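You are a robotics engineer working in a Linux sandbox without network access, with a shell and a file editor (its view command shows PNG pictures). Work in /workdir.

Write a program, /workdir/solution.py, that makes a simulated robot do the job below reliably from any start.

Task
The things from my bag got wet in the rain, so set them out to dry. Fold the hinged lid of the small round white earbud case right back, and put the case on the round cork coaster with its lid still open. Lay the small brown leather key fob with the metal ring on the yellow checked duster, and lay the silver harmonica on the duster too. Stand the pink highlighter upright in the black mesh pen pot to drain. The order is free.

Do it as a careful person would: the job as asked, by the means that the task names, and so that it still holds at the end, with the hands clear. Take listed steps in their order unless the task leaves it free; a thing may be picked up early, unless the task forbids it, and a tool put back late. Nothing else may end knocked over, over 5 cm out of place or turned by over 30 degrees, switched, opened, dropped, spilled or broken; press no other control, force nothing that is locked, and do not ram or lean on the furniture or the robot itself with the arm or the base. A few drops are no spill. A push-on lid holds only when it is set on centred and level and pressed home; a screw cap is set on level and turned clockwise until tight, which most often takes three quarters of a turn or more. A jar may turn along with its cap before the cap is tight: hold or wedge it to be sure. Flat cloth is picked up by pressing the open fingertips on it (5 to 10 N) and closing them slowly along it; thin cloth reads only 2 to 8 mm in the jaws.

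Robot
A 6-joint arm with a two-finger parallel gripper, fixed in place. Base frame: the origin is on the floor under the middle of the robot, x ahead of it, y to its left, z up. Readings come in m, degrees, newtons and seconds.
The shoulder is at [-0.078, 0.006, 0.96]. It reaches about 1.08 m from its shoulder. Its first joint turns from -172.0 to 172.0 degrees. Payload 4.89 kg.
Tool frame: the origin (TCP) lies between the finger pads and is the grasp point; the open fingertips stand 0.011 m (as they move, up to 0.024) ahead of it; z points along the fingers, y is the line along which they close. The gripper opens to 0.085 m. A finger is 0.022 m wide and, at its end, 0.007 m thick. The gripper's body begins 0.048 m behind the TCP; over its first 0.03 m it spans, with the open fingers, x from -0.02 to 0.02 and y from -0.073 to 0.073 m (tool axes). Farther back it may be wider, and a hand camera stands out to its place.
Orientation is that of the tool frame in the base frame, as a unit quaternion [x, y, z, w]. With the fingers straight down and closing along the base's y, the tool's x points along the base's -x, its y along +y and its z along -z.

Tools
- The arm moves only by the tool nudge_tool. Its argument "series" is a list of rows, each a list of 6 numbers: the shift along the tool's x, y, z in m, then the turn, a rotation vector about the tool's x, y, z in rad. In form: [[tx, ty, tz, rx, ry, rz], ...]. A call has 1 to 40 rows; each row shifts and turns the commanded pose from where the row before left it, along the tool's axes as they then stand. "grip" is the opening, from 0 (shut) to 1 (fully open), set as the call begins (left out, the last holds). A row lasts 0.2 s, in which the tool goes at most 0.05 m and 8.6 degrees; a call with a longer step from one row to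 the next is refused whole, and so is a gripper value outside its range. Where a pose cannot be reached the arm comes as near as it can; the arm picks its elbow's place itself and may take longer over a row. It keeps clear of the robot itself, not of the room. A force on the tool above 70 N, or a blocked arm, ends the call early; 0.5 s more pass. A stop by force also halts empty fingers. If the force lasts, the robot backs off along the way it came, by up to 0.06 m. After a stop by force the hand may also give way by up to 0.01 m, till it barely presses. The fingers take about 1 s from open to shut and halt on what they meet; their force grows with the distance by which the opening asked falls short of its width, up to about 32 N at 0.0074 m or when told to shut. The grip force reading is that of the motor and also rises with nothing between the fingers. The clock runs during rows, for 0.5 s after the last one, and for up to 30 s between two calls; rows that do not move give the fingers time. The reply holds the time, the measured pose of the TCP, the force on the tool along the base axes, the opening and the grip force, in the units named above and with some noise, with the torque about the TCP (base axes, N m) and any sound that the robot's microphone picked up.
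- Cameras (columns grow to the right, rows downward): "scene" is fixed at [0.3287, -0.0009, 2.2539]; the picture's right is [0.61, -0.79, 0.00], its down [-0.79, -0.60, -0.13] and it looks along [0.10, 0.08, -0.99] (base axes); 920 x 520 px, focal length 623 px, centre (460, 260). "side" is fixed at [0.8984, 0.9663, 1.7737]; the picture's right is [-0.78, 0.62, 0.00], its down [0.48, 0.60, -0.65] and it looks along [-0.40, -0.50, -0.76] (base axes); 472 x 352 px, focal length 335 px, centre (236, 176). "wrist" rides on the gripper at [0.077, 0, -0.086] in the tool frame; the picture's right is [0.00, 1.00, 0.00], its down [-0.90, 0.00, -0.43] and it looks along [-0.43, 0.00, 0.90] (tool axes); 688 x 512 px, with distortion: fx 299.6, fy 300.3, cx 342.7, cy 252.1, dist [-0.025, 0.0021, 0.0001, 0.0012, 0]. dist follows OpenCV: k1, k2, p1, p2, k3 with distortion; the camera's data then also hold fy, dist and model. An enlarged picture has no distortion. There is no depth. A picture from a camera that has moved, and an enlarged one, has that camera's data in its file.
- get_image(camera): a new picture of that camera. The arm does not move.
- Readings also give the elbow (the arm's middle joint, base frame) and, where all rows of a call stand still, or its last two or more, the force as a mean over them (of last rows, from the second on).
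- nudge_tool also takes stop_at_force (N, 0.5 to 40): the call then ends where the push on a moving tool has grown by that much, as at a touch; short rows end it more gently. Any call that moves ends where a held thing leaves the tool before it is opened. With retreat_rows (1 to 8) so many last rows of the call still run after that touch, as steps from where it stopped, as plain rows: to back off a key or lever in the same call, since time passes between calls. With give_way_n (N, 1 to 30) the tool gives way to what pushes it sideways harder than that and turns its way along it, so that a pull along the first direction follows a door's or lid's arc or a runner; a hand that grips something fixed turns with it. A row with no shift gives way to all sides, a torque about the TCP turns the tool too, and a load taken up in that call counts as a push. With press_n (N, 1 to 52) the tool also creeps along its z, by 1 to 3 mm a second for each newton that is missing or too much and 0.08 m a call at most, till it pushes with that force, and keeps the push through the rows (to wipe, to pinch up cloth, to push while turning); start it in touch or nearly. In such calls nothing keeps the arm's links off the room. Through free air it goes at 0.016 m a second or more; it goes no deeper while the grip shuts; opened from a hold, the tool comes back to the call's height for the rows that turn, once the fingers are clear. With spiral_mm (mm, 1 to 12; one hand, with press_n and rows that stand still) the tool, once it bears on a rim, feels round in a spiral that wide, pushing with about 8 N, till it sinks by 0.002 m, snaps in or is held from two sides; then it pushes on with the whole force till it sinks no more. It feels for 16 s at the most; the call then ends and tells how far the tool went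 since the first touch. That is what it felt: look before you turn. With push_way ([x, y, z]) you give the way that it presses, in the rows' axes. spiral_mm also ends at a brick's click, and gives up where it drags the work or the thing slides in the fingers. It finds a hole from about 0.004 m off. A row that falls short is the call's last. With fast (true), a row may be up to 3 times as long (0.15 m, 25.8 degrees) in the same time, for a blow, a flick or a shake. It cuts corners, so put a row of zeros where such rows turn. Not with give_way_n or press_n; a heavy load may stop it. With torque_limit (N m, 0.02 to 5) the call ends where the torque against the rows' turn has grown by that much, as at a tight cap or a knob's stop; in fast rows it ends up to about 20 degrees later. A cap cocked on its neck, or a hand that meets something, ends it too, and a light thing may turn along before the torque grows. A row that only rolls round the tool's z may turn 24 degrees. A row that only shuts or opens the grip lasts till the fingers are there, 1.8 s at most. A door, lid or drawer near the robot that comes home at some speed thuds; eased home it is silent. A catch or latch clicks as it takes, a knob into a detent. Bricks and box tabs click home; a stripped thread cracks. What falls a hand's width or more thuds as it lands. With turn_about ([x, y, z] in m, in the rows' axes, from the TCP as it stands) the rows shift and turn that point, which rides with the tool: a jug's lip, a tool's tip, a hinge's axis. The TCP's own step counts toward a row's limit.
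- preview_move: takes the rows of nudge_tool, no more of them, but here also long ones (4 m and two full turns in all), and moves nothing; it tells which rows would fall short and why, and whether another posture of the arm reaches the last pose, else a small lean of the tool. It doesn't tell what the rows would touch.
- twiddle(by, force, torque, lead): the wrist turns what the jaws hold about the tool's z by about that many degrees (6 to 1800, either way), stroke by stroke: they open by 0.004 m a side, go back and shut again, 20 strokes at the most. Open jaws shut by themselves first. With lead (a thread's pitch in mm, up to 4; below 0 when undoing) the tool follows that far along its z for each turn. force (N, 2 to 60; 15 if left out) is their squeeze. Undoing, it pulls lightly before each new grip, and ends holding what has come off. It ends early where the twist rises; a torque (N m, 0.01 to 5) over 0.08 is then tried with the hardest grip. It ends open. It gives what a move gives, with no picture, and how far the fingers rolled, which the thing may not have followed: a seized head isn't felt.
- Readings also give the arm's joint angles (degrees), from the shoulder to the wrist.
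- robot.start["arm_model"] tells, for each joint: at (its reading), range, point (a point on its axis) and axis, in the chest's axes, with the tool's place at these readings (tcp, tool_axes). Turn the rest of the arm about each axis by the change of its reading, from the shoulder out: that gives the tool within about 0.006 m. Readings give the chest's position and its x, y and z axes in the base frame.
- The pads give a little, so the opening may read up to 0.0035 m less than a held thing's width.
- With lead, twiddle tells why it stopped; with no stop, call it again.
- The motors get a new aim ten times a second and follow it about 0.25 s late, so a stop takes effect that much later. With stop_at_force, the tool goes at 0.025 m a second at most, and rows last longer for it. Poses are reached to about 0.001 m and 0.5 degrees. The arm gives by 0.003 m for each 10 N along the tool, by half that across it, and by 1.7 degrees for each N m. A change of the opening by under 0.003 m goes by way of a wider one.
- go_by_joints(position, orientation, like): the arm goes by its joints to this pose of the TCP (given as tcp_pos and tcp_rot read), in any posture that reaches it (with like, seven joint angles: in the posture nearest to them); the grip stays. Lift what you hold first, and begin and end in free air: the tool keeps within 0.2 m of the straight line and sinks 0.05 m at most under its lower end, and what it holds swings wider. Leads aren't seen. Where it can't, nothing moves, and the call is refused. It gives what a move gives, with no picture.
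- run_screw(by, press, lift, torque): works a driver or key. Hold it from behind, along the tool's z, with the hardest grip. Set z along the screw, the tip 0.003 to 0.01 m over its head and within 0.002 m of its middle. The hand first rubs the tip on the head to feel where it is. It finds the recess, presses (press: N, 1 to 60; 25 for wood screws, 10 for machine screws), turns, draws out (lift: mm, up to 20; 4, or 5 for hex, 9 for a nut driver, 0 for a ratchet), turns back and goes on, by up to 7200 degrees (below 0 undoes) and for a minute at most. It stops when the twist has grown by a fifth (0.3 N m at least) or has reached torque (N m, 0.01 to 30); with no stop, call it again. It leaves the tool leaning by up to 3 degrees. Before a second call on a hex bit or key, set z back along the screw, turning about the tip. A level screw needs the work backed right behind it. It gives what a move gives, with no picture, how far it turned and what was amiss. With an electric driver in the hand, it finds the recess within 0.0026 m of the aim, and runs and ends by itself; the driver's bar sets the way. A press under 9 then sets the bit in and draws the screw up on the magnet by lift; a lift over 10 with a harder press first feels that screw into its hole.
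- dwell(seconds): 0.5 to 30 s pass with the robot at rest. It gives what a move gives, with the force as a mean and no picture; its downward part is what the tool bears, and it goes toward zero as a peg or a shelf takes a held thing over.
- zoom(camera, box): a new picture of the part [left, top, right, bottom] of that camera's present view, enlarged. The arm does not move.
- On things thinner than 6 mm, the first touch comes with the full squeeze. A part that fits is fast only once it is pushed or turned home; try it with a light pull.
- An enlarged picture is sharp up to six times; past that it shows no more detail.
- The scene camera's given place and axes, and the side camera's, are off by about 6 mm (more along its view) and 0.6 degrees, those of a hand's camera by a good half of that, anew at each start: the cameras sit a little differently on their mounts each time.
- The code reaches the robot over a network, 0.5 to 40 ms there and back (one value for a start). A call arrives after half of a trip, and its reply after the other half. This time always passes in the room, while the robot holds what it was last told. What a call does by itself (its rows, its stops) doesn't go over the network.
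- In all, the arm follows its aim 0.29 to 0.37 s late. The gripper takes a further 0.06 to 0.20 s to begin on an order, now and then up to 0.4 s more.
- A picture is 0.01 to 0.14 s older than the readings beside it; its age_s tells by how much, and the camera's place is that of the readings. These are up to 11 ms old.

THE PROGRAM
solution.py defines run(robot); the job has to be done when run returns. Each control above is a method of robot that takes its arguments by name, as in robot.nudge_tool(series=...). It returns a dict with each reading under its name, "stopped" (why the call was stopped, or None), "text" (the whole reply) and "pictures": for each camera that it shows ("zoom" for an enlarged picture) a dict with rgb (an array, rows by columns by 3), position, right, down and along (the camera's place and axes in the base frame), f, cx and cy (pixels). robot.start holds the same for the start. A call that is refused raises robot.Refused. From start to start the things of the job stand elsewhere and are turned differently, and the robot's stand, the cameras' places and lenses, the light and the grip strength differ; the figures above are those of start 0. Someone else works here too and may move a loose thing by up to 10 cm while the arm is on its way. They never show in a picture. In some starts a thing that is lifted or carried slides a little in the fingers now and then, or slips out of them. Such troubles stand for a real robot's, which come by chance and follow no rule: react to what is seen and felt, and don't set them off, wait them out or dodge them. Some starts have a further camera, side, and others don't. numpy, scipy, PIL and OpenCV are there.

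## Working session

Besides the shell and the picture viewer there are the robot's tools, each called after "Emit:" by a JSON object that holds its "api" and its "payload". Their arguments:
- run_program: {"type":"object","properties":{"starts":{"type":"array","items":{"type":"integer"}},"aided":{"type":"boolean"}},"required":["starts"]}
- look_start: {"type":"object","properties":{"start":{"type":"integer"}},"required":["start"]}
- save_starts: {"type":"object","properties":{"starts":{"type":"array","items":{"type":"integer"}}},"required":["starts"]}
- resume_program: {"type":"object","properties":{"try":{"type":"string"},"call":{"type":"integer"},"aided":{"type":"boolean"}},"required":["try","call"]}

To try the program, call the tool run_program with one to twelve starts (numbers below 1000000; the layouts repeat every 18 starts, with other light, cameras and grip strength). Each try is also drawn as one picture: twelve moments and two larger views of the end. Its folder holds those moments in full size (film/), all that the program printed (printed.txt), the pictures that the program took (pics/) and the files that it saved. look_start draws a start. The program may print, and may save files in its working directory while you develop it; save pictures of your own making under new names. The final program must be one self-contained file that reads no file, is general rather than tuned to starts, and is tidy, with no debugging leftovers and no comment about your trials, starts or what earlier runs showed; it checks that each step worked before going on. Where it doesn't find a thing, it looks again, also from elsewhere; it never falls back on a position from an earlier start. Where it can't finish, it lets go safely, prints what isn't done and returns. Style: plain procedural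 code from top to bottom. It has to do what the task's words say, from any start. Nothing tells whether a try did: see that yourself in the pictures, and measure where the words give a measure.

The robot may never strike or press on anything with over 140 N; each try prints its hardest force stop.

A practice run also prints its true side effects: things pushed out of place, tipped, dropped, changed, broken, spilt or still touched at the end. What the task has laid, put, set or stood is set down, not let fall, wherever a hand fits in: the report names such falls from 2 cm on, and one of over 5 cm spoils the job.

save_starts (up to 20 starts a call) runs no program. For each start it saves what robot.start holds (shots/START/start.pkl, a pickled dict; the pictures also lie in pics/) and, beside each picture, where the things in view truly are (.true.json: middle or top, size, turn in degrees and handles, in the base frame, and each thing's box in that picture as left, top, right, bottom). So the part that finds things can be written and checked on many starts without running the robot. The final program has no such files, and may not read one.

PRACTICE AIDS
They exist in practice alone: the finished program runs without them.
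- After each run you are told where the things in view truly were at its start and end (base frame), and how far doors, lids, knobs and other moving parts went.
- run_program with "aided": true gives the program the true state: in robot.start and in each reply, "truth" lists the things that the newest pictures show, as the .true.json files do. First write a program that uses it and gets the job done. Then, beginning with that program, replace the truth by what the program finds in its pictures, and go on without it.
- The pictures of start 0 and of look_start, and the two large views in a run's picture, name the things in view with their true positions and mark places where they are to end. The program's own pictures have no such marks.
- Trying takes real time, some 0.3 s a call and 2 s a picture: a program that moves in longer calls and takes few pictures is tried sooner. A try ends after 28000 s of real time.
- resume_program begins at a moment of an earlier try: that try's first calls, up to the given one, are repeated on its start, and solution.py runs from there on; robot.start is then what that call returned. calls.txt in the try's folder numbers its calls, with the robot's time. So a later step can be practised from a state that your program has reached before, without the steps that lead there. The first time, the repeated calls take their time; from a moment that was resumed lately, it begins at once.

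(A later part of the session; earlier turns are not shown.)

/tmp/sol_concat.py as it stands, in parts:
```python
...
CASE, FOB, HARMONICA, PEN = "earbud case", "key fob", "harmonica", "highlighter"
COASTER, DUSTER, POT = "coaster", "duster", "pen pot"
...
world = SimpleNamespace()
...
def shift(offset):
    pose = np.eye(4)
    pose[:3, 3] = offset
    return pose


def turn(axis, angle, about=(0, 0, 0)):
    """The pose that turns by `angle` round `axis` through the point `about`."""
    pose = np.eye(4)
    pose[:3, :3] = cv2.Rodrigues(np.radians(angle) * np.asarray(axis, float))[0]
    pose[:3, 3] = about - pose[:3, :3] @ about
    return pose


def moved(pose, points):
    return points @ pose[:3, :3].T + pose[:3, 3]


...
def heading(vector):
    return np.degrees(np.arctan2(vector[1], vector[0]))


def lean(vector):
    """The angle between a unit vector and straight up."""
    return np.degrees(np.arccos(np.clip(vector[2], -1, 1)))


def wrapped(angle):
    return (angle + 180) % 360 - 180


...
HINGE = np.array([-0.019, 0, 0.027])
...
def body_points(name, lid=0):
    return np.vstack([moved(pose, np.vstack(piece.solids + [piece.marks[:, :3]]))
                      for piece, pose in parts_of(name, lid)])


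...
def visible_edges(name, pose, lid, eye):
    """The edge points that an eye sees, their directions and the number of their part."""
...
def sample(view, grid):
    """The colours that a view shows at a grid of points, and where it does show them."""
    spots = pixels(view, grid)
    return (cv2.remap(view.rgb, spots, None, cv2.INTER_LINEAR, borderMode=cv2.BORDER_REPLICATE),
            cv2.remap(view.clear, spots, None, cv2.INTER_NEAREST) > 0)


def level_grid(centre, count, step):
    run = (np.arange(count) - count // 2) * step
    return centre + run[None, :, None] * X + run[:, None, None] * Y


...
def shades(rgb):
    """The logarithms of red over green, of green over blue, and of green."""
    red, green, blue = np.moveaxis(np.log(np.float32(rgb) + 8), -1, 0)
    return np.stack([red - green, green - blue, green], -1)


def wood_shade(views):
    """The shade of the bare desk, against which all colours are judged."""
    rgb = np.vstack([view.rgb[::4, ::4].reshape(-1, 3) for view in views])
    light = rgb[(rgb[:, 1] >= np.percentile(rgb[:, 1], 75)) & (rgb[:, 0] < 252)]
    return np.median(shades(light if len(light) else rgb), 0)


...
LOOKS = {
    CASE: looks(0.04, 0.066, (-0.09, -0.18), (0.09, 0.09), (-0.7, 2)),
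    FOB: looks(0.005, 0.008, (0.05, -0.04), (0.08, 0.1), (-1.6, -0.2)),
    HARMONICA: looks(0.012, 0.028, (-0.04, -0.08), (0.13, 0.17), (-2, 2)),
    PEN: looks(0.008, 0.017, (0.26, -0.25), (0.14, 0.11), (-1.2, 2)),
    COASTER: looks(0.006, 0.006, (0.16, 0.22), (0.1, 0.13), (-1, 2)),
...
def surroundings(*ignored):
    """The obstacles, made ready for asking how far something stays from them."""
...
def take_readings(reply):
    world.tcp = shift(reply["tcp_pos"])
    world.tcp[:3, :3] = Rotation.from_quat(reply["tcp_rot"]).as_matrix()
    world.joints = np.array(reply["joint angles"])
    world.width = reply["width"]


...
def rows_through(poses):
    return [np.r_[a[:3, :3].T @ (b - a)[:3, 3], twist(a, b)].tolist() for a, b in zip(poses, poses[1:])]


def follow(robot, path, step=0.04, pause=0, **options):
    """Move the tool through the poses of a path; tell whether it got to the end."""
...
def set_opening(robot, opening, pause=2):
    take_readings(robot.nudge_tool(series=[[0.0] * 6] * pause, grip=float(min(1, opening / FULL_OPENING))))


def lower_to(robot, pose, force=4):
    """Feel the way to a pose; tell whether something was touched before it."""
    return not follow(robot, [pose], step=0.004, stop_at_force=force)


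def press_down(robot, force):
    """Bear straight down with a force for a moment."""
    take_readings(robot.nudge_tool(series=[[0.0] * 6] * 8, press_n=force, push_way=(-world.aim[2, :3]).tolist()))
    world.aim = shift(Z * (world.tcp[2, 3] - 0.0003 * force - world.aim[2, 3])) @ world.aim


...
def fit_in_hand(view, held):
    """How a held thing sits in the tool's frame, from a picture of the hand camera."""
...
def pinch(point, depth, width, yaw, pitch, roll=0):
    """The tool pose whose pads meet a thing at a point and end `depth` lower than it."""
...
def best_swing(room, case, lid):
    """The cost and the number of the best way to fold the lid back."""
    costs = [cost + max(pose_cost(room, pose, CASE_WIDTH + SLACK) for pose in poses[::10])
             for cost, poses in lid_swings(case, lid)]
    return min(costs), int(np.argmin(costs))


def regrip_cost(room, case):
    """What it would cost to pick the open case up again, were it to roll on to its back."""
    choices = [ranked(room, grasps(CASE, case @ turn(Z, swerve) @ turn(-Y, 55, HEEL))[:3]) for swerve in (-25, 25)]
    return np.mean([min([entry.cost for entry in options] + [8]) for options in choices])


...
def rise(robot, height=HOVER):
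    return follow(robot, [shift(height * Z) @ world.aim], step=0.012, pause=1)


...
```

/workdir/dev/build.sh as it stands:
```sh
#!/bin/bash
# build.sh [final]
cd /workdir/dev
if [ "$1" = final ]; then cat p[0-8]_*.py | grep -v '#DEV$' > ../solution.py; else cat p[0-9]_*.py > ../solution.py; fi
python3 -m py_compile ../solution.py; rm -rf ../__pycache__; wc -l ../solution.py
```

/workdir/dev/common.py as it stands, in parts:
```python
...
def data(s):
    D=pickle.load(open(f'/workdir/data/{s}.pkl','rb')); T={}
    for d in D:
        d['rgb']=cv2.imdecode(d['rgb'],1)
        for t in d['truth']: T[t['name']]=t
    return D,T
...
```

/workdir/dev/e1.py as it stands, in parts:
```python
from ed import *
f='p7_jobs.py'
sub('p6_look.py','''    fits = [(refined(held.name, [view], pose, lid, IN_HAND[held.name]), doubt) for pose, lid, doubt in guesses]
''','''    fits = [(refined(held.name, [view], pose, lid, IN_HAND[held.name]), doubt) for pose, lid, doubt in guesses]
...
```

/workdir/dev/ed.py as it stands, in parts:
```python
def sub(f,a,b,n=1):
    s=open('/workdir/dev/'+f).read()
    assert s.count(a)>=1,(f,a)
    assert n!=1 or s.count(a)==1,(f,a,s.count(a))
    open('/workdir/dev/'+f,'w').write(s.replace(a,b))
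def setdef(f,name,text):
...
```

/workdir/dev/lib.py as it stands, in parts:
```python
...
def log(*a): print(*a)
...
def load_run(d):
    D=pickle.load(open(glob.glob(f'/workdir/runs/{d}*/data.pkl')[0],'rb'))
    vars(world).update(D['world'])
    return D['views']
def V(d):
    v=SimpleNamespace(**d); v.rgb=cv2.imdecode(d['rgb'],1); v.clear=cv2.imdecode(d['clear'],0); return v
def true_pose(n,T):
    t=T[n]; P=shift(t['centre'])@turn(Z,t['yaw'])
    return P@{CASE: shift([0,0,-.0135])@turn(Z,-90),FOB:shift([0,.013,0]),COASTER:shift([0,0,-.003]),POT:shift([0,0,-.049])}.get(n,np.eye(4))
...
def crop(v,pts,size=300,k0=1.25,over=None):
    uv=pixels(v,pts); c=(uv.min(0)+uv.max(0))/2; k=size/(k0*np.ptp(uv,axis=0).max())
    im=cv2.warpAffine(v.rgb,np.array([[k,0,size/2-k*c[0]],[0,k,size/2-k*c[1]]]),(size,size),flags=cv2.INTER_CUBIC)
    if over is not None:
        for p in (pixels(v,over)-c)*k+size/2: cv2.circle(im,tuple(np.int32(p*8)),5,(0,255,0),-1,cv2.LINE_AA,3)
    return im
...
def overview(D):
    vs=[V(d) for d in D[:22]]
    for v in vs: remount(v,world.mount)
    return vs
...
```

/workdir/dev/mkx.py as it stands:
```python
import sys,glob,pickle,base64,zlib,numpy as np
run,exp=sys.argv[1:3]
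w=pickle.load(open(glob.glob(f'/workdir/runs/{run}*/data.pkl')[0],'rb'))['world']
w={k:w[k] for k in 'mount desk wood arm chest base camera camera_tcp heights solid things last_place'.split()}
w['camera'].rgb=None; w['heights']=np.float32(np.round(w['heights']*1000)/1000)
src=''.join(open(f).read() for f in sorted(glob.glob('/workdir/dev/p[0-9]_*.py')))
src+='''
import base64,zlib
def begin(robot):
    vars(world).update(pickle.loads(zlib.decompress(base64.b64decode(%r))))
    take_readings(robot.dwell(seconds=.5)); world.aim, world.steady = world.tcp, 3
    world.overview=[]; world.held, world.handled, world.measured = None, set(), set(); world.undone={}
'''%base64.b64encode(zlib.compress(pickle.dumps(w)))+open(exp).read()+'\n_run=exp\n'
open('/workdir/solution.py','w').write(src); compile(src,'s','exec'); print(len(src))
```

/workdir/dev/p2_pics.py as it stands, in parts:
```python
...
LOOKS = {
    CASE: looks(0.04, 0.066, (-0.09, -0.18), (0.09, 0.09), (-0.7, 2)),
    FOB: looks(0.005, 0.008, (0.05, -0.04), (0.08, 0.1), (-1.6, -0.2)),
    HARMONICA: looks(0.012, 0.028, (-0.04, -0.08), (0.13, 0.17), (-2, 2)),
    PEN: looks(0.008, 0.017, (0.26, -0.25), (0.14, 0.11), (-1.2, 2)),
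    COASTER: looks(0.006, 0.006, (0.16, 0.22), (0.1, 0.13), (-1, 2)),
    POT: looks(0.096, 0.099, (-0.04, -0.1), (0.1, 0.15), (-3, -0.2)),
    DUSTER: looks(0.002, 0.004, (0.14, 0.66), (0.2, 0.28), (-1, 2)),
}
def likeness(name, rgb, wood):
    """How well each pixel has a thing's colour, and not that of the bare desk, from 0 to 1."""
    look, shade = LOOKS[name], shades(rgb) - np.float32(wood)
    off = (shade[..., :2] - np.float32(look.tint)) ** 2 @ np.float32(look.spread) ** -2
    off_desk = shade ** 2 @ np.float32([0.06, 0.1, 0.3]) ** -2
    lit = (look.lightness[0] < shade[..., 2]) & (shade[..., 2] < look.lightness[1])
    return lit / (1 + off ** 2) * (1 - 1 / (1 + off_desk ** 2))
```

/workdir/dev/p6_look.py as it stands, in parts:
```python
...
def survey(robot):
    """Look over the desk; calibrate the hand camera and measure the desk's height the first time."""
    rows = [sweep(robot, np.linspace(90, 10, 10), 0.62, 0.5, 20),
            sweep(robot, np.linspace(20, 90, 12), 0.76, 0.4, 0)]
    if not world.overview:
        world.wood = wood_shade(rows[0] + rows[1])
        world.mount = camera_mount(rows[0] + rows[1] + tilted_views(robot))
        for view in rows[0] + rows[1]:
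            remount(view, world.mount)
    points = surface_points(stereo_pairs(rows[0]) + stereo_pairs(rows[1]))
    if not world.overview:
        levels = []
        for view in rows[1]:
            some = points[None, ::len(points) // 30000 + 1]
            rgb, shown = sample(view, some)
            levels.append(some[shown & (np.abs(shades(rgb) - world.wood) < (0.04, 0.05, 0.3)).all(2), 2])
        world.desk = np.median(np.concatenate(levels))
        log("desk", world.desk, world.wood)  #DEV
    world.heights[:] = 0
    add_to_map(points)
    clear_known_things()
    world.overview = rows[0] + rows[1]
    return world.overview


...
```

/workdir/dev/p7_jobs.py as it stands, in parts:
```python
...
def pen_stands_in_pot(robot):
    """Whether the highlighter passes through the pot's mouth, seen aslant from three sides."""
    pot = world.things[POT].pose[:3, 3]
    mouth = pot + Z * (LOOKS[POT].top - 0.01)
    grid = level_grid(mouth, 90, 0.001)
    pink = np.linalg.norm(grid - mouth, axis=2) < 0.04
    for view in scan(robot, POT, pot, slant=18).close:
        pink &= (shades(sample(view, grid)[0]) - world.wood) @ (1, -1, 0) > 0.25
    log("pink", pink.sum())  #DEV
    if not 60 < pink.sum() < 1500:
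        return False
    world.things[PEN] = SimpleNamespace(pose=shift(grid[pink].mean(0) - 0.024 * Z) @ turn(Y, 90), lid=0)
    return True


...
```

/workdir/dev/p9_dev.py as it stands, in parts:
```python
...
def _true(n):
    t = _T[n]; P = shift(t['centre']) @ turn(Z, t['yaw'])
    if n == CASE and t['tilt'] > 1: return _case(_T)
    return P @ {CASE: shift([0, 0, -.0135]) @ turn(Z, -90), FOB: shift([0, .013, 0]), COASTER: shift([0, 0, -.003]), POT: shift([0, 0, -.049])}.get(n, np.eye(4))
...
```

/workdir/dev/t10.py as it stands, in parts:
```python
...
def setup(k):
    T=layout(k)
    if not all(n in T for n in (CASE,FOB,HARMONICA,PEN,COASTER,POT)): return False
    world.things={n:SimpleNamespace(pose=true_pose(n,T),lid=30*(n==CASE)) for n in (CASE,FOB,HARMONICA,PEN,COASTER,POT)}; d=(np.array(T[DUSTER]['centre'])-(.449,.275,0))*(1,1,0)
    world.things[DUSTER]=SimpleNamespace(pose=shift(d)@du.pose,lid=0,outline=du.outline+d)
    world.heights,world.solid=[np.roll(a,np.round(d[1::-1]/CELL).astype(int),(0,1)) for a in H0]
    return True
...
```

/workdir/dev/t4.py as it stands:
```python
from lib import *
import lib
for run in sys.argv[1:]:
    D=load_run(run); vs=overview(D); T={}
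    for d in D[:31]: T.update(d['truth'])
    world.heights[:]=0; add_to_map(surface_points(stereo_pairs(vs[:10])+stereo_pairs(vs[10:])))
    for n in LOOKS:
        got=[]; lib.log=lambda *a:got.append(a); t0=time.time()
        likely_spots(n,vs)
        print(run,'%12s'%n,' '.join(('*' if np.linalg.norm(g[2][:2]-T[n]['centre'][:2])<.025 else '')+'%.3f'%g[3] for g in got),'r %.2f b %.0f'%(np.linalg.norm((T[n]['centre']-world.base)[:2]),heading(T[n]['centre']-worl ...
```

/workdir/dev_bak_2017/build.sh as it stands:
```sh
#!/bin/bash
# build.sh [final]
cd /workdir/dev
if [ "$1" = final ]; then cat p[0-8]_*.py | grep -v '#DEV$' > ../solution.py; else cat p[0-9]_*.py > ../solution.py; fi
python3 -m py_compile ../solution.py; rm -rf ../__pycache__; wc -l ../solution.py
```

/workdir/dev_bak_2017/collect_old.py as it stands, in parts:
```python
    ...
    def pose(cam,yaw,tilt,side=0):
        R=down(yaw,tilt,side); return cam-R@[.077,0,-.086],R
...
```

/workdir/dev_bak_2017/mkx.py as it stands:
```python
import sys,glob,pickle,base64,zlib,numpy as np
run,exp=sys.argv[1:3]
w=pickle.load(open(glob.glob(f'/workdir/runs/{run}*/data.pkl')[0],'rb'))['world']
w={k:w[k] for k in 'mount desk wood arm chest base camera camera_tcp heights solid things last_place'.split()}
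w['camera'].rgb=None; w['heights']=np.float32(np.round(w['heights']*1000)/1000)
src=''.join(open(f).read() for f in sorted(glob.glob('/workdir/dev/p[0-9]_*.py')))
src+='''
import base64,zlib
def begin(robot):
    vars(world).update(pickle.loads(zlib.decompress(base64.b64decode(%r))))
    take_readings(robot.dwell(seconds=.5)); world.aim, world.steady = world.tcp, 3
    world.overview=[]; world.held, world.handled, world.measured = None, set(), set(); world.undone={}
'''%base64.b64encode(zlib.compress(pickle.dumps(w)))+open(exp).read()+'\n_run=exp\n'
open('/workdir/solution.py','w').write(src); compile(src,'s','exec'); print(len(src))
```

View /tmp/v.png

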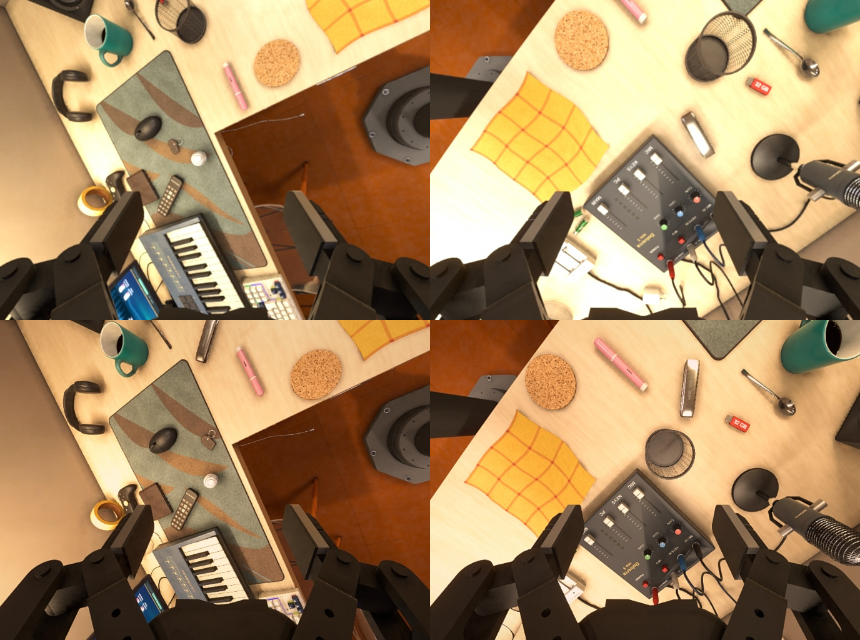

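```bash
cd /workdir/dev && cat > t15.py <<'EOF'
exec(open('lib.py').read())
np.set_printoptions(precision=2)
R={}
def table(vs,key):
    rgb=np.vstack([v.rgb[::4,::4].reshape(-1,3) for v in vs])
    light=rgb[rgb[:,1]>=min(175,np.percentile(rgb[:,1],75))]
    bands=np.array([np.median(b,0) for b in np.array_split(light[np.argsort(key(light))],10)])
    t=np.stack([np.interp(np.arange(256),key(bands),c) for c in shades(bands).T],1); t[:,2]=np.median(shades(light)[:,2]); return t
keys={'g':lambda a:a[...,1],'r':lambda a:a[...,0],'m':lambda a:a[...,0]//2+a[...,1]//2}
runs=[r.split('/')[-2] for r in sorted(glob.glob('/workdir/runs/0[02][71]_*/data.pkl')+glob.glob('/workdir/runs/017_*/data.pkl')+glob.glob('/workdir/runs/004_*/data.pkl'))]
for run in runs:
  try:
    D=load_run(run); vs=overview(D); T={}
    for d in D[:31]: T.update(d['truth'])
    assert len(vs)==22
    tabs={k:table(vs,f) for k,f in keys.items()}; old=wood_shade(vs)
    for n in LOOKS:
        P=true_pose(n,T) if n!=DUSTER else shift(T[n]['centre'])
        g=moved(P,level_grid(np.zeros(3),10,{DUSTER:.015,COASTER:.005,POT:.003,PEN:.0008}.get(n,.0015))*(4 if n in(PEN,HARMONICA) else 1,1,1)+Z*{CASE:.04,PEN:.007,HARMONICA:.01,COASTER:.006}.get(n,.003))
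        px=np.vstack([sample(v,g)[0][sample(v,g)[1]] for v in vs])
        R.setdefault((n,'old'),[]).append(np.median(shades(px)-old,0))
        for k,f in keys.items(): R.setdefault((n,k),[]).append(np.median(shades(px)-tabs[k][f(px)],0))
  except Exception as e: print(run,repr(e)[:60])
for k,v in R.items(): v=np.array(v); print('%12s %3s'%k,len(v),'mid',(v.min(0)+v.max(0))/2,'half',np.ptp(v,axis=0)/2)
EOF
python3 t15.py
```

```text
017_start43 AssertionError()
 earbud case old 19 mid [-0.1  -0.2   0.13] half [0.06 0.04 0.08]
 earbud case   g 19 mid [-0.03 -0.15  0.12] half [0.03 0.03 0.07]
 earbud case   r 19 mid [-0.07 -0.2   0.12] half [0.04 0.04 0.07]
 earbud case   m 19 mid [-0.04 -0.16  0.12] half [0.04 0.02 0.07]
     key fob old 19 mid [ 0.12  0.   -0.76] half [0.08 0.08 0.2 ]
     key fob   g 19 mid [ 0.06 -0.05 -0.8 ] half [0.03 0.04 0.17]
     key fob   r 19 mid [ 0.08 -0.01 -0.8 ] half [0.04 0.07 0.17]
     key fob   m 19 mid [ 0.08 -0.02 -0.8 ] half [0.04 0.07 0.17]
   harmonica old 19 mid [ 0.02 -0.06 -0.45] half [0.09 0.07 0.23]
   harmonica   g 19 mid [-0.04 -0.13 -0.48] half [0.02 0.03 0.22]
   harmonica   r 19 mid [-0.02 -0.07 -0.48] half [0.05 0.05 0.22]
   harmonica   m 19 mid [-0.01 -0.08 -0.48] half [0.04 0.05 0.22]
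 highlighter old 19 mid [ 0.21 -0.21 -0.23] half [0.06 0.06 0.1 ]
 highlighter   g 19 mid [ 0.18 -0.27 -0.28] half [0.08 0.02 0.08]
 highlighter   r 19 mid [ 0.24 -0.23 -0.28] half [0.04 0.03 0.08]
 highlighter   m 19 mid [ 0.18 -0.26 -0.28] half [0.08 0.03 0.08]
     coaster old 19 mid [ 0.21  0.25 -0.27] half [0.05 0.05 0.1 ]
     coaster   g 19 mid [ 0.14  0.19 -0.31] half [0.02 0.02 0.07]
     coaster   r 19 mid [ 0.18  0.23 -0.31] half [0.02 0.03 0.07]
     coaster   m 19 mid [ 0.15  0.22 -0.31] half [0.02 0.03 0.07]
     pen pot old 19 mid [ 0.04 -0.07 -1.02] half [0.09 0.08 0.11]
     pen pot   g 19 mid [-0.04 -0.13 -1.04] half [0.02 0.04 0.11]
     pen pot   r 19 mid [ 0.   -0.08 -1.04] half [0.05 0.07 0.11]
     pen pot   m 19 mid [ 0.   -0.09 -1.04] half [0.05 0.07 0.11]
      duster old 19 mid [ 0.13  0.65 -0.13] half [0.03 0.04 0.07]
      duster   g 19 mid [ 0.07  0.59 -0.15] half [0.04 0.07 0.05]
      duster   r 19 mid [ 0.14  0.63 -0.15] half [0.03 0.06 0.05]
      duster   m 19 mid [ 0.07  0.6  -0.15] half [0.05 0.08 0.05]
```

```bash
cd /workdir/dev && python3 - <<'EOF'
from ed import *
setdef('p2_pics.py','wood_shade','''
def wood_shades(views):
    """The shade of the bare desk, against which all colours are judged.

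    Bright colours wash out, so there is one for each level of green.
    """
    rgb = np.vstack([view.rgb[::4, ::4].reshape(-1, 3) for view in views])
    light = rgb[rgb[:, 1] >= min(175, np.percentile(rgb[:, 1], 75))]
    bands = np.array([np.median(band, 0) for band in np.array_split(light[light[:, 1].argsort()], 10)])
    tints = [np.interp(np.arange(256), bands[:, 1], tint) for tint in shades(bands).T[:2]]
    return np.float32(np.c_[tints[0], tints[1], np.full(256, np.median(shades(light)[:, 2]))])


def against_wood(rgb, wood):
    return shades(rgb) - wood[rgb[..., 1]]
''')
f='p2_pics.py'
sub(f,"shades(rgb) - np.float32(wood)","against_wood(rgb, wood)")
for a,b in (("(-0.09, -0.18)","(-0.05, -0.16)"),("(0.05, -0.04)","(0.06, -0.05)"),("(-0.04, -0.08)","(-0.04, -0.12)"),("(0.26, -0.25)","(0.21, -0.27)"),("(0.16, 0.22)","(0.14, 0.2)"),("(-0.04, -0.1)","(-0.04, -0.13)"),("(0.14, 0.66)","(0.09, 0.62)")): sub(f,a,b)
sub('p4_map.py',"wood_shade(","wood_shades(")
sub('p6_look.py',"wood_shade(","wood_shades(")
sub('p6_look.py',"shades(rgb) - world.wood","against_wood(rgb, world.wood)")
sub('p6_look.py','log("desk", world.desk, world.wood)','log("desk", world.desk, world.wood[100, :2], world.wood[100, 2])')
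sub('p7_jobs.py',"(shades(sample(view, grid)[0]) - world.wood)","against_wood(sample(view, grid)[0], world.wood)")
sub('lib.py',"    return D['views']\n","    if len(D['views'])>21: world.wood=wood_shades([V(d) for d in D['views'][:22]])\n    return D['views']\n")
EOF
grep -n "world.wood" p*.py | cut -c1-120; export OMP_NUM_THREADS=1 OPENBLAS_NUM_THREADS=1; (python3 t4.py 021_start50 021_start48 021_start44 007_start38 > /tmp/a.txt 2>&1 & python3 t4.py 021_start49 021_start51 017_start47 007_start37 > /tmp/b.txt 2>&1; wait); cat /tmp/a.txt /tmp/b.txt | sed -E 's/ r [0-9.]+ b.*//; s/0[0-9]+_start//; s/ +/ /g' | awk '{k=$1; $1=""; a[k]=a[k] " |" $0} END{for(k in a) print k, a[k]}' | sed -E 's/(earbud |key |pen )//g; s/0\././g'
```

```text
p4_map.py:15:    wood = wood_shades(views) if views[0].fixed else world.wood
p6_look.py:59:        world.wood = wood_shades(rows[0] + rows[1])
p6_look.py:69:            levels.append(some[shown & (np.abs(against_wood(rgb, world.wood)) < (0.04, 0.05, 0.3)).all(2),
p6_look.py:71:        log("desk", world.desk, world.wood[100, :2], world.wood[100, 2])  #DEV
p6_look.py:132:        within.append(likeness(name, view.rgb[zones * view.clear == 3], world.wood))
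p6_look.py:133:        around.append(likeness(name, view.rgb[zones * view.clear == 1], world.wood))
p6_look.py:148:    yellow = mosaic(views, grid, lambda rgb: likeness(DUSTER, rgb, world.wood))
p6_look.py:229:        log("duster there", shown.mean(), (likeness(DUSTER, rgb[shown], world.wood) > 0.3).mean())  #DEV
p6_look.py:230:        return shown.any() and (likeness(DUSTER, rgb[shown], world.wood) > 0.3).mean() > 0.7
p7_jobs.py:373:        pink &= against_wood(sample(view, grid)[0], world.wood) @ (1, -1, 0) > 0.25
37  | case *.270 .126 .121 .118 | fob *.139 .109 .095 .087 | harmonica *.231 .144 .127 .110 | highlighter *.161 .061 | coaster *.319 | pot *.261 .082 .063 | duster *.889
38  | case *.231 .113 .081 .080 | fob *.180 .095 .094 .080 | harmonica *.280 .129 .120 .110 | highlighter *.173 .056 .044 | coaster *.306 | pot *.243 .050 | duster *.871
44  | case *.223 .111 .106 .082 | fob *.184 .094 .081 .076 | harmonica *.267 .137 .120 .118 | highlighter *.159 .072 | coaster *.293 | pot *.231 .045 | duster *.885
47  | case *.236 .113 .111 .108 | fob *.163 .101 .094 .089 | harmonica *.217 .137 .114 .110 | highlighter *.171 .061 | coaster *.276 | pot *.252 .078 .064 | duster *.877
48  | case *.228 .111 .072 .070 | fob *.196 .081 .073 .063 | harmonica *.220 .121 .111 .103 | highlighter *.163 .068 | coaster *.262 | pot *.232 .052 | duster *.856
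49  | case *.229 .091 .082 .080 | fob *.152 .091 .087 .072 | harmonica *.223 .130 .129 .107 | highlighter *.172 .058 | coaster *.294 | pot *.219 .051 .043 .041 | duster *.886
50  | case *.210 .103 .084 .082 | fob *.197 .097 .087 .082 | harmonica *.244 .124 .113 .112 | highlighter *.132 .050 | coaster *.296 .040 | pot *.288 .060 | duster *.803
51  | case *.242 .114 .089 .084 | fob *.207 .090 .087 .080 | harmonica *.240 .132 .114 .113 | highlighter *.141 .066 .045 | coaster *.317 | pot *.253 .054 .041 | duster *.889
```

```bash
cd /workdir/dev && cat > t11.py <<'EOF'
exec(open('lib.py').read())
ims=[]
for run,calls in (('021_start51',(247,306)),('021_start48',(283,)),('021_start53',(283,)),('021_start44',(322,494))):
    D=load_run(run)
    for d in D:
        if d['call'] in calls:
            v=V(d); world.tcp,world.width=d['tcp'],d['width']; h0=SimpleNamespace(**d['held'])
            f=fit_in_hand(V(d),h0); P=world.tcp@f.pose
            v.rgb[...,2][v.clear==0]|=96
            ims.append(crop(v,np.vstack([moved(Q,body_points(h0.name,f.lid)) for Q in (P,world.tcp@h0.pose)]),400,1.15,visible_edges(h0.name,P,f.lid,v.eye)[0]))
ims+=[ims[0]*0]*(-len(ims)%3)
cv2.imwrite('/tmp/v.png',np.vstack([np.hstack(ims[i:i+3]) for i in range(0,len(ims),3)])[...,::-1])
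EOF
python3 t11.py; grep -E "^#(31[0-9]|32[0-9]|3[3-7][0-9]) " ../runs/021_start44/log.txt | grep -v spot | cut -c1-230 | sed -E 's/around [0-9.]+ //; s/colour [0-9.]+ //' | head -22; grep "grasp highl" ../runs/021_start51/log.txt | cut -c1-200 | head -3
```

```text
#313 416s pink 484
#313 416s grasp earbud case 5.618 open 0.054 [0.2823,0.9259,0.7848] z [-0.0282,0.206,-0.9781] y [-0.9907,-0.1358,0.0] [66.8,75.1,0.0,24.6,110.0,83.9,-30.4] 0.01101
#316 437s fit earbud case [0.2812,0.9283,0.7521] -111.9 lean 0 lid 30.36 score 0.76 ERR [0.2,1.3,-1.4] 0.1 tilt 0 lid 29.6
#318 441s fit earbud case [0.2811,0.9289,0.7521] -111.2 lean 0 lid 30.69 score 0.74 ERR [0.1,1.9,-1.4] 0.8 tilt 0 lid 29.6
#320 444s width 0.0366
#322 446s sits earbud case 0.7202 tilt 2.391 slide 0.001632 lid 20.56  ERR [-0.7,1.8,-1.3] 0.5 tilt 3 lid 18.5
#322 446s place earbud case 6.719 [0.4077,0.5019,0.7891] z [0.0015,0.2098,-0.9778] x [-0.0068,-0.9777,-0.2098] [38.8,30.9,0.0,112.1,150.6,80.6,-50.2]
#324 459s SOUND heard: click
#324 459s short stopped in row 12: the held thing left the tool; the commanded pose is now the measured one True 0.2634 5.179 [0.7, 0.6, 0.7] ['heard: click']
#324 459s TROUBLE earbud case the arm was stopped on its way
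#339 473s fit coaster [0.4175,0.5238,0.75] 0.9068 lean 0 lid 0 score 0.71 ERR [0.5,0.8,0.0] -0.0 tilt 0
#351 484s fit earbud case [0.3174,0.7761,0.7682] -73.25 lean 77 lid 28.62 score 0.47 ERR [12.4,-57.4,4.8] 57.0 tilt 70 lid -0.0
#363 507s fit earbud case [0.306,0.835,0.7636] 154.9 lean 72 lid 0 score 0.75 ERR [1.0,1.4,0.2] -74.8 tilt 70 lid -0.0
#363 507s grasp earbud case 1.658 open 0.054 [0.3104,0.8074,0.785] z [-0.0967,0.6072,-0.7886] y [0.9876,0.1572,0.0] [56.7,54.2,0.0,82.1,166.2,65.5,144.3] 0.03
#366 536s fit earbud case [0.3061,0.8347,0.7636] 154.7 lean 72 lid 0 score 0.74 ERR [1.1,1.1,0.2] -75.0 tilt 70 lid -0.0
#368 541s fit earbud case [0.3059,0.8346,0.7636] 154.6 lean 72 lid 0 score 0.72 ERR [0.9,1.1,0.2] -75.1 tilt 70 lid -0.0
#370 544s width 0.0376
#372 545s sits earbud case 0.7247 tilt 2.381 slide 0.001371 lid 1.091  ERR [1.0,0.5,-0.1] -75.2 tilt 70 lid 0.0
#372 545s place earbud case 4.765 [0.4206,0.4924,0.7889] z [0.0988,0.5439,-0.8333] x [-0.1341,-0.8225,-0.5527] [31.2,33.7,0.0,124.2,181.6,65.5,-44.1]
#374 560s short stopped in row 12: the held thing left the tool; the commanded pose is now the measured one True 0.1745 105.3 [0.3, 0.2, 1.1] []
#374 560s TROUBLE earbud case the arm was stopped on its way
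#237 306s grasp highlighter 3.138 open 0.033 [0.5082,0.6477,0.7775] z [0.4194,0.2722,-0.866] y [-0.5444,0.8388,0.0] [47.8,49.3,0.0,90.2,168.8,97.3,12.9] 0.01463
#293 372s grasp highlighter 3.221 open 0.033 [0.5088,0.6471,0.7783] z [0.418,0.2744,-0.866] y [-0.5488,0.836,0.0] [47.7,49.2,0.0,90.3,168.8,97.1,12.5] 0.01379
#359 450s grasp highlighter 3.2 open 0.033 [0.508,0.6464,0.7779] z [0.4183,0.2739,-0.866] y [-0.5478,0.8366,0.0] [47.7,49.2,0.0,90.5,168.9,97.2,12.6] 0.01399
```

View /tmp/v.png

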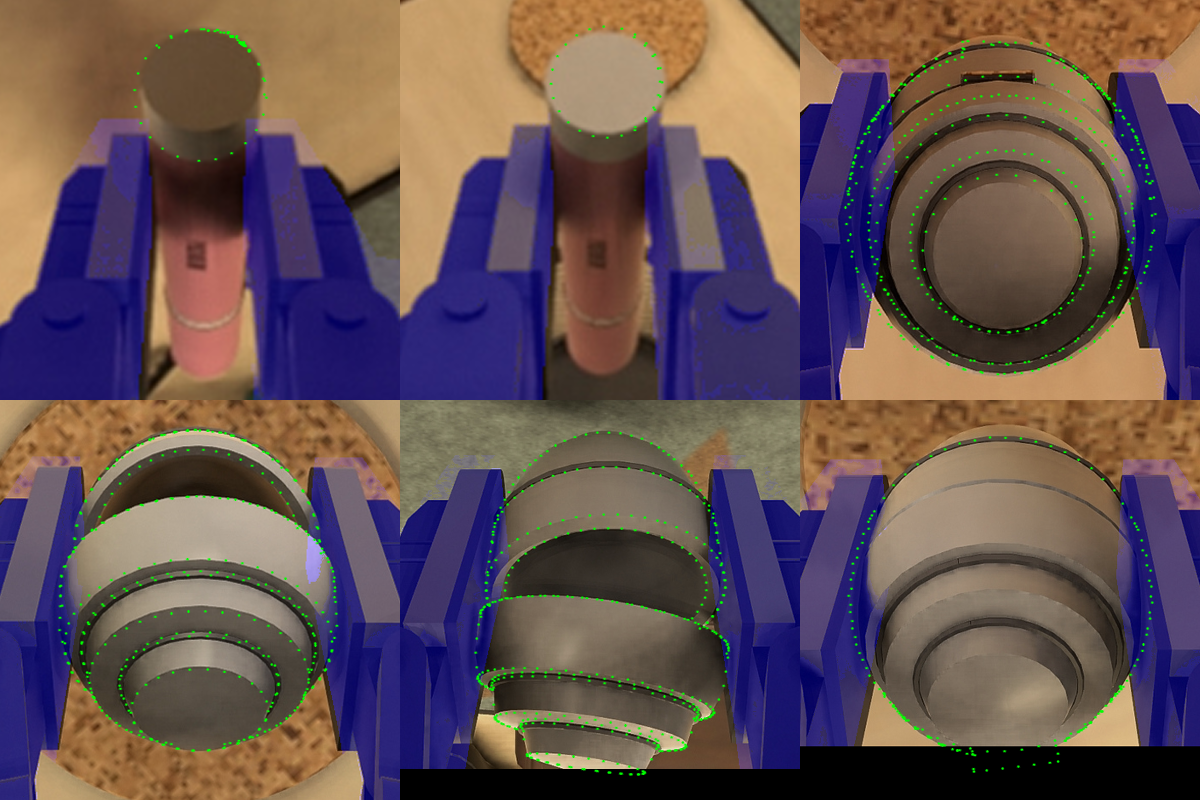

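```bash
cd /workdir/dev && grep -A7 -B2 " swing " ../runs/021_start44/log.txt | cut -c1-170| sed -E 's/around [0-9.]+ //; s/colour [0-9.]+ //'; cat > t16.py <<'EOF'
exec(open('t10.py').read().split("if __name__")[0])
for k in range(18):
    if not setup(k): continue
    c=world.things[CASE].pose
    for n in (FOB,PEN,HARMONICA): del world.things[n]
    room=surroundings(CASE,COASTER)
    print(k,'r %.2f rel %.0f'%(np.linalg.norm((c[:3,3]-world.base)[:2]),wrapped(heading(c[:3,0])-heading(c[:3,3]-world.base))),'swing %.1f %d'%best_swing(room,c,30),'regrip %.1f'%regrip_cost(room,c),'any yaw',sum(np.isfinite(best_swing(room,c@turn(Z,y),30)[0]) for y in range(0,360,30)))
EOF
python3 t16.py
```

```text
#871 1322s fit coaster [0.4183,0.5251,0.7504] 0.1781 lean 0 lid 0 score 0.68 ERR [0.3,1.1,0.4] -0.0 tilt 0
#883 1331s fit earbud case [0.4195,0.5491,0.7564] 101.4 lean 0 lid 0 score 0.83 ERR [0.5,1.1,-0.1] -119.6 tilt 0 lid -0.0
#883 1331s swing 0
#886 1344s fit earbud case [0.4189,0.5489,0.7564] 101.6 lean 0 lid 0 score 0.74 ERR [-0.1,0.9,-0.1] -119.4 tilt 0 lid -0.0
#889 1350s lid width 0.0347
#890 1352s short stopped in row 11: the held thing left the tool; the commanded pose is now the measured one True 0.04704 65.33 [0.8, -1.6, 0.2] []
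#906 1369s fit earbud case [0.4213,0.5586,0.7662] -178.7 lean 71 lid 0.03273 score 0.72 ERR [0.6,1.1,-0.2] -17.2 tilt 70 lid -0.0
#906 1369s grasp earbud case 7.783 open 0.054 [0.4239,0.5309,0.7881] z [0.0359,0.5072,-0.8611] y [0.9761,0.1671,0.1392] [34.6,35.2,0.0,116.6,172.0,66.6,117.0] 0.004592
#909 1402s fit earbud case [0.4216,0.5583,0.7662] -179.6 lean 71 lid 0.935 score 0.68 ERR [0.9,0.8,-0.2] -18.1 tilt 70 lid -0.0
#911 1407s fit earbud case [0.4214,0.5584,0.7662] -179.7 lean 71 lid 1.081 score 0.67 ERR [0.7,0.9,-0.2] -18.2 tilt 70 lid -0.0
0 r 0.95 rel 9 swing inf 0 regrip 5.2 any yaw 0
1 r 0.67 rel -45 swing 0.9 7 regrip 4.5 any yaw 12
3 r 0.75 rel 48 swing 1.3 8 regrip 1.0 any yaw 10
4 r 0.79 rel -99 swing 2.7 11 regrip 5.0 any yaw 6
5 r 0.81 rel 53 swing 1.3 0 regrip 1.0 any yaw 5
6 r 0.79 rel -97 swing 1.0 0 regrip 1.1 any yaw 6
7 r 0.80 rel 115 swing 1.5 7 regrip 1.6 any yaw 8
8 r 0.95 rel 170 swing inf 0 regrip 8.0 any yaw 0
9 r 0.94 rel -105 swing inf 0 regrip 8.0 any yaw 0
10 r 0.78 rel 81 swing 1.0 0 regrip 1.0 any yaw 6
11 r 0.85 rel 175 swing inf 0 regrip 8.0 any yaw 2
12 r 0.82 rel 5 swing inf 0 regrip 4.5 any yaw 6
13 r 0.83 rel 163 swing inf 0 regrip 8.0 any yaw 5
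14 r 0.85 rel 29 swing inf 0 regrip 1.1 any yaw 5
15 r 0.81 rel -61 swing 1.2 0 regrip 1.1 any yaw 6
16 r 0.73 rel -129 swing 1.6 11 regrip 2.3 any yaw 11
17 r 0.75 rel 177 swing inf 0 regrip 1.5 any yaw 10
```

```bash
cd /workdir/dev && cat > x10.py <<'EOF'
def exp(robot):
    begin(robot)
    def tr(tag):
        r=robot.get_image(camera="wrist"); t=_T[CASE]; P=_true(CASE); l=_T[CASE+' lid']
        log('X',tag,'t',t['tilt'],t['centre'],'l',l['now'],'w',world.width,'coaster',_T[COASTER]['centre'])
        world.things[CASE]=SimpleNamespace(pose=P,lid=l['now']); return world.things[CASE]
    c=tr('now')
    for k,N in enumerate((0,3,6,10,4,8)):
        if lean(c.pose[:3,2])>10: return
        c.pose[2,3]=.756; yaw=heading(c.pose[:3,0])
        if c.lid>1:
            T=pinch(moved(c.pose,np.array([0,0,.04])),.001,.001,yaw,0)
            follow(robot,[shift(.06*Z)@T,shift(.025*Z)@T],grip=0,pause=3); lower_to(robot,T,3); rise(robot,.03); c=tr('shut')
            if lean(c.pose[:3,2])>10: return
        c.pose[2,3]=.756
        T=pinch(moved(c.pose,np.array([0,0,.034])),.0055,.038,yaw,0)
        follow(robot,[shift(.035*Z)@T],grip=.054/.085,pause=4); follow(robot,[T],step=.02,pause=1); set_opening(robot,.042,1); set_opening(robot,0,3); tr('grip')
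        B=np.linalg.inv(c.pose)
        if N: press_down(robot,N)
        A=world.aim
        poses=[c.pose@turn(-Y,a,HINGE)@B@A for a in np.linspace(0,24,13)]
        o=dict(press_n=N,push_way=(-A[2,:3]).tolist()) if N else {}
        r=robot.nudge_tool(series=rows_through(poses),**o); take_readings(r); world.aim=world.tcp; tr('N%d %s dz %.4f'%(N,r['wrist_force'],(world.tcp-poses[-1])[2,3]))
        set_opening(robot,.044,3); set_opening(robot,.054,2); rise(robot,.04); c=tr('free')
EOF
python3 mkx.py 007_start40 x10.py
```

```text
179267
```

Emit:
{"api": "resume_program", "payload": {"try": "007_start40", "call": 333, "aided": true}}

```text
start 40: the program ran to its end; ended at 567 s after 77 calls; force stops 0; side effects: none; picture: runs/022_start40/film.png
truly, at the start (base frame, m): earbud case lid middle [0.148, 0.791, 0.796], turned to 29.7 degrees (shut 0.0, open 105.0); earbud case middle [0.154, 0.789, 0.767], turned 74.0 degrees; coaster middle [0.351, 0.476, 0.753], turned 159.0 degrees; key fob middle [0.315, 0.77, 0.756], turned -139.0 degrees; duster middle [0.449, 0.275, 0.751], its own corners [[0.338, 0.155, 0.751], [0.553, 0.16, 0.753], [0.551, 0.379, 0.753], [0.336, 0.375, 0.752]], 100% lying open; harmonica middle [0.56, 0.631, 0.76], turned 10.0 degrees; highlighter middle [0.441, 0.635, 0.758], turned -101.0 degrees; pen pot middle [0.68, 0.583, 0.799], turned 65.0 degrees
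truly, at the end (base frame, m): earbud case lid middle [0.35, 0.446, 0.79], turned to -0.0 degrees (shut 0.0, open 105.0); earbud case middle [0.35, 0.446, 0.77], turned -2.0 degrees; coaster middle [0.352, 0.475, 0.753], turned 160.0 degrees; key fob middle [0.45, 0.246, 0.754], turned 180.0 degrees; duster middle [0.449, 0.275, 0.751], its own corners [[0.338, 0.155, 0.751], [0.553, 0.16, 0.753], [0.551, 0.379, 0.753], [0.336, 0.375, 0.752]], 100% lying open; harmonica middle [0.447, 0.315, 0.761], turned 0.0 degrees; highlighter middle [0.678, 0.584, 0.815], turned -39.0 degrees; pen pot middle [0.679, 0.583, 0.799], turned 65.0 degrees; aa battery middle [0.602, 0.2, 0.757], turned 70.0 degrees; mixer middle [0.72, 0.36, 0.772], turned -90.0 degrees; aa battery middle [0.633, 0.188, 0.757], turned 95.0 degrees; memory stick middle [0.674, 0.675, 0.754], turned 20.0 degrees; computer mouse middle [0.4, 0.89, 0.772], turned 8.0 degrees
truly, parts that move: earbud case lid turns from 0 (shut) to 105 (open) degrees: 29.7 at the start, -0 to 29.7 on the way, -0 at the end; right arrow key slides from 0 (shut) to 4 (open) mm: -0 at the start, -0 to -0 on the way, -0 at the end; A5 piano key turns from 0 (shut) to 3 (open) degrees: -0 at the start, -0 to -0 on the way, -0 at the end; G5 piano key turns from 0 (shut) to 3 (open) degrees: -0 at the start, -0 to -0 on the way, -0 at the end; B5 piano key turns from 0 (shut) to 3 (open) degrees: -0 at the start, -0 to -0 on the way, -0 at the end; F5 piano key turns from 0 (shut) to 3 (open) degrees: -0 at the start, -0 to -0 on the way, -0 at the end; E5 piano key turns from 0 (shut) to 3 (open) degrees: -0 at the start, -0 to -0 on the way, -0 at the end; PgDn key slides from 0 (shut) to 4 (open) mm: -0 at the start, -0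 to -0 on the way, -0 at the end
```

```bash
cd /workdir/dev && ./build.sh > /dev/null; grep -hE " X |SOUND" ../runs/022*/log.txt | cut -c1-160
```

```text
#2 466s X now t 0 [0.351, 0.474, 0.77] l 29.5 w 0.0849 coaster [0.351, 0.476, 0.753]
#4 471s SOUND heard: click
#6 472s X shut t 0 [0.351, 0.475, 0.77] l -0 w 0.0002 coaster [0.351, 0.476, 0.753]
#11 478s X grip t 0 [0.35, 0.475, 0.77] l 0.1 w 0.036 coaster [0.351, 0.476, 0.753]
#13 481s X N0 [-0.5, 0.4, -0.1] dz -0.0000 t 20 [0.351, 0.471, 0.775] l 4.5 w 0.0344 coaster [0.351, 0.476, 0.753]
#14 482s SOUND heard: click
#17 485s X free t 0 [0.351, 0.467, 0.77] l -0 w 0.0544 coaster [0.351, 0.476, 0.753]
#22 492s X grip t 0 [0.35, 0.467, 0.77] l 0.1 w 0.0361 coaster [0.351, 0.476, 0.753]
#25 497s X N3 [0.2, -0.2, 2.0] dz -0.0051 t 20 [0.35, 0.463, 0.771] l -0 w 0.0355 coaster [0.351, 0.476, 0.753]
#29 501s X free t 0 [0.35, 0.458, 0.77] l -0 w 0.0545 coaster [0.351, 0.476, 0.753]
#34 508s X grip t 0 [0.351, 0.458, 0.77] l 0.1 w 0.0361 coaster [0.351, 0.476, 0.753]
#37 513s X N6 [0.6, 1.6, 5.0] dz -0.0040 t 7 [0.351, 0.457, 0.77] l -0 w 0.0351 coaster [0.351, 0.476, 0.753]
#41 518s X free t 0 [0.351, 0.455, 0.77] l -0 w 0.054 coaster [0.351, 0.476, 0.753]
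#46 524s X grip t 0 [0.35, 0.455, 0.769] l 1.1 w 0.0375 coaster [0.351, 0.476, 0.753]
#49 529s X N10 [0.8, 1.2, 10.3] dz -0.0043 t 3 [0.351, 0.454, 0.769] l -0 w 0.0364 coaster [0.352, 0.475, 0.753]
#53 535s X free t 0 [0.35, 0.454, 0.77] l -0 w 0.0545 coaster [0.352, 0.475, 0.753]
#58 541s X grip t 2 [0.349, 0.454, 0.77] l 2.5 w 0.038 coaster [0.352, 0.476, 0.753]
#61 546s X N4 [0.7, 0.4, 3.6] dz -0.0048 t 13 [0.349, 0.45, 0.771] l -0 w 0.037 coaster [0.352, 0.475, 0.753]
#65 550s X free t 0 [0.349, 0.447, 0.77] l -0 w 0.0537 coaster [0.352, 0.475, 0.753]
#70 556s X grip t 0 [0.349, 0.447, 0.77] l 0.1 w 0.0366 coaster [0.352, 0.475, 0.753]
#73 562s X N8 [-1.3, 0.4, 10.9] dz -0.0039 t 3 [0.35, 0.446, 0.769] l -0 w 0.0357 coaster [0.352, 0.475, 0.753]
#77 567s X free t 0 [0.35, 0.446, 0.77] l -0 w 0.0546 coaster [0.352, 0.475, 0.753]
```

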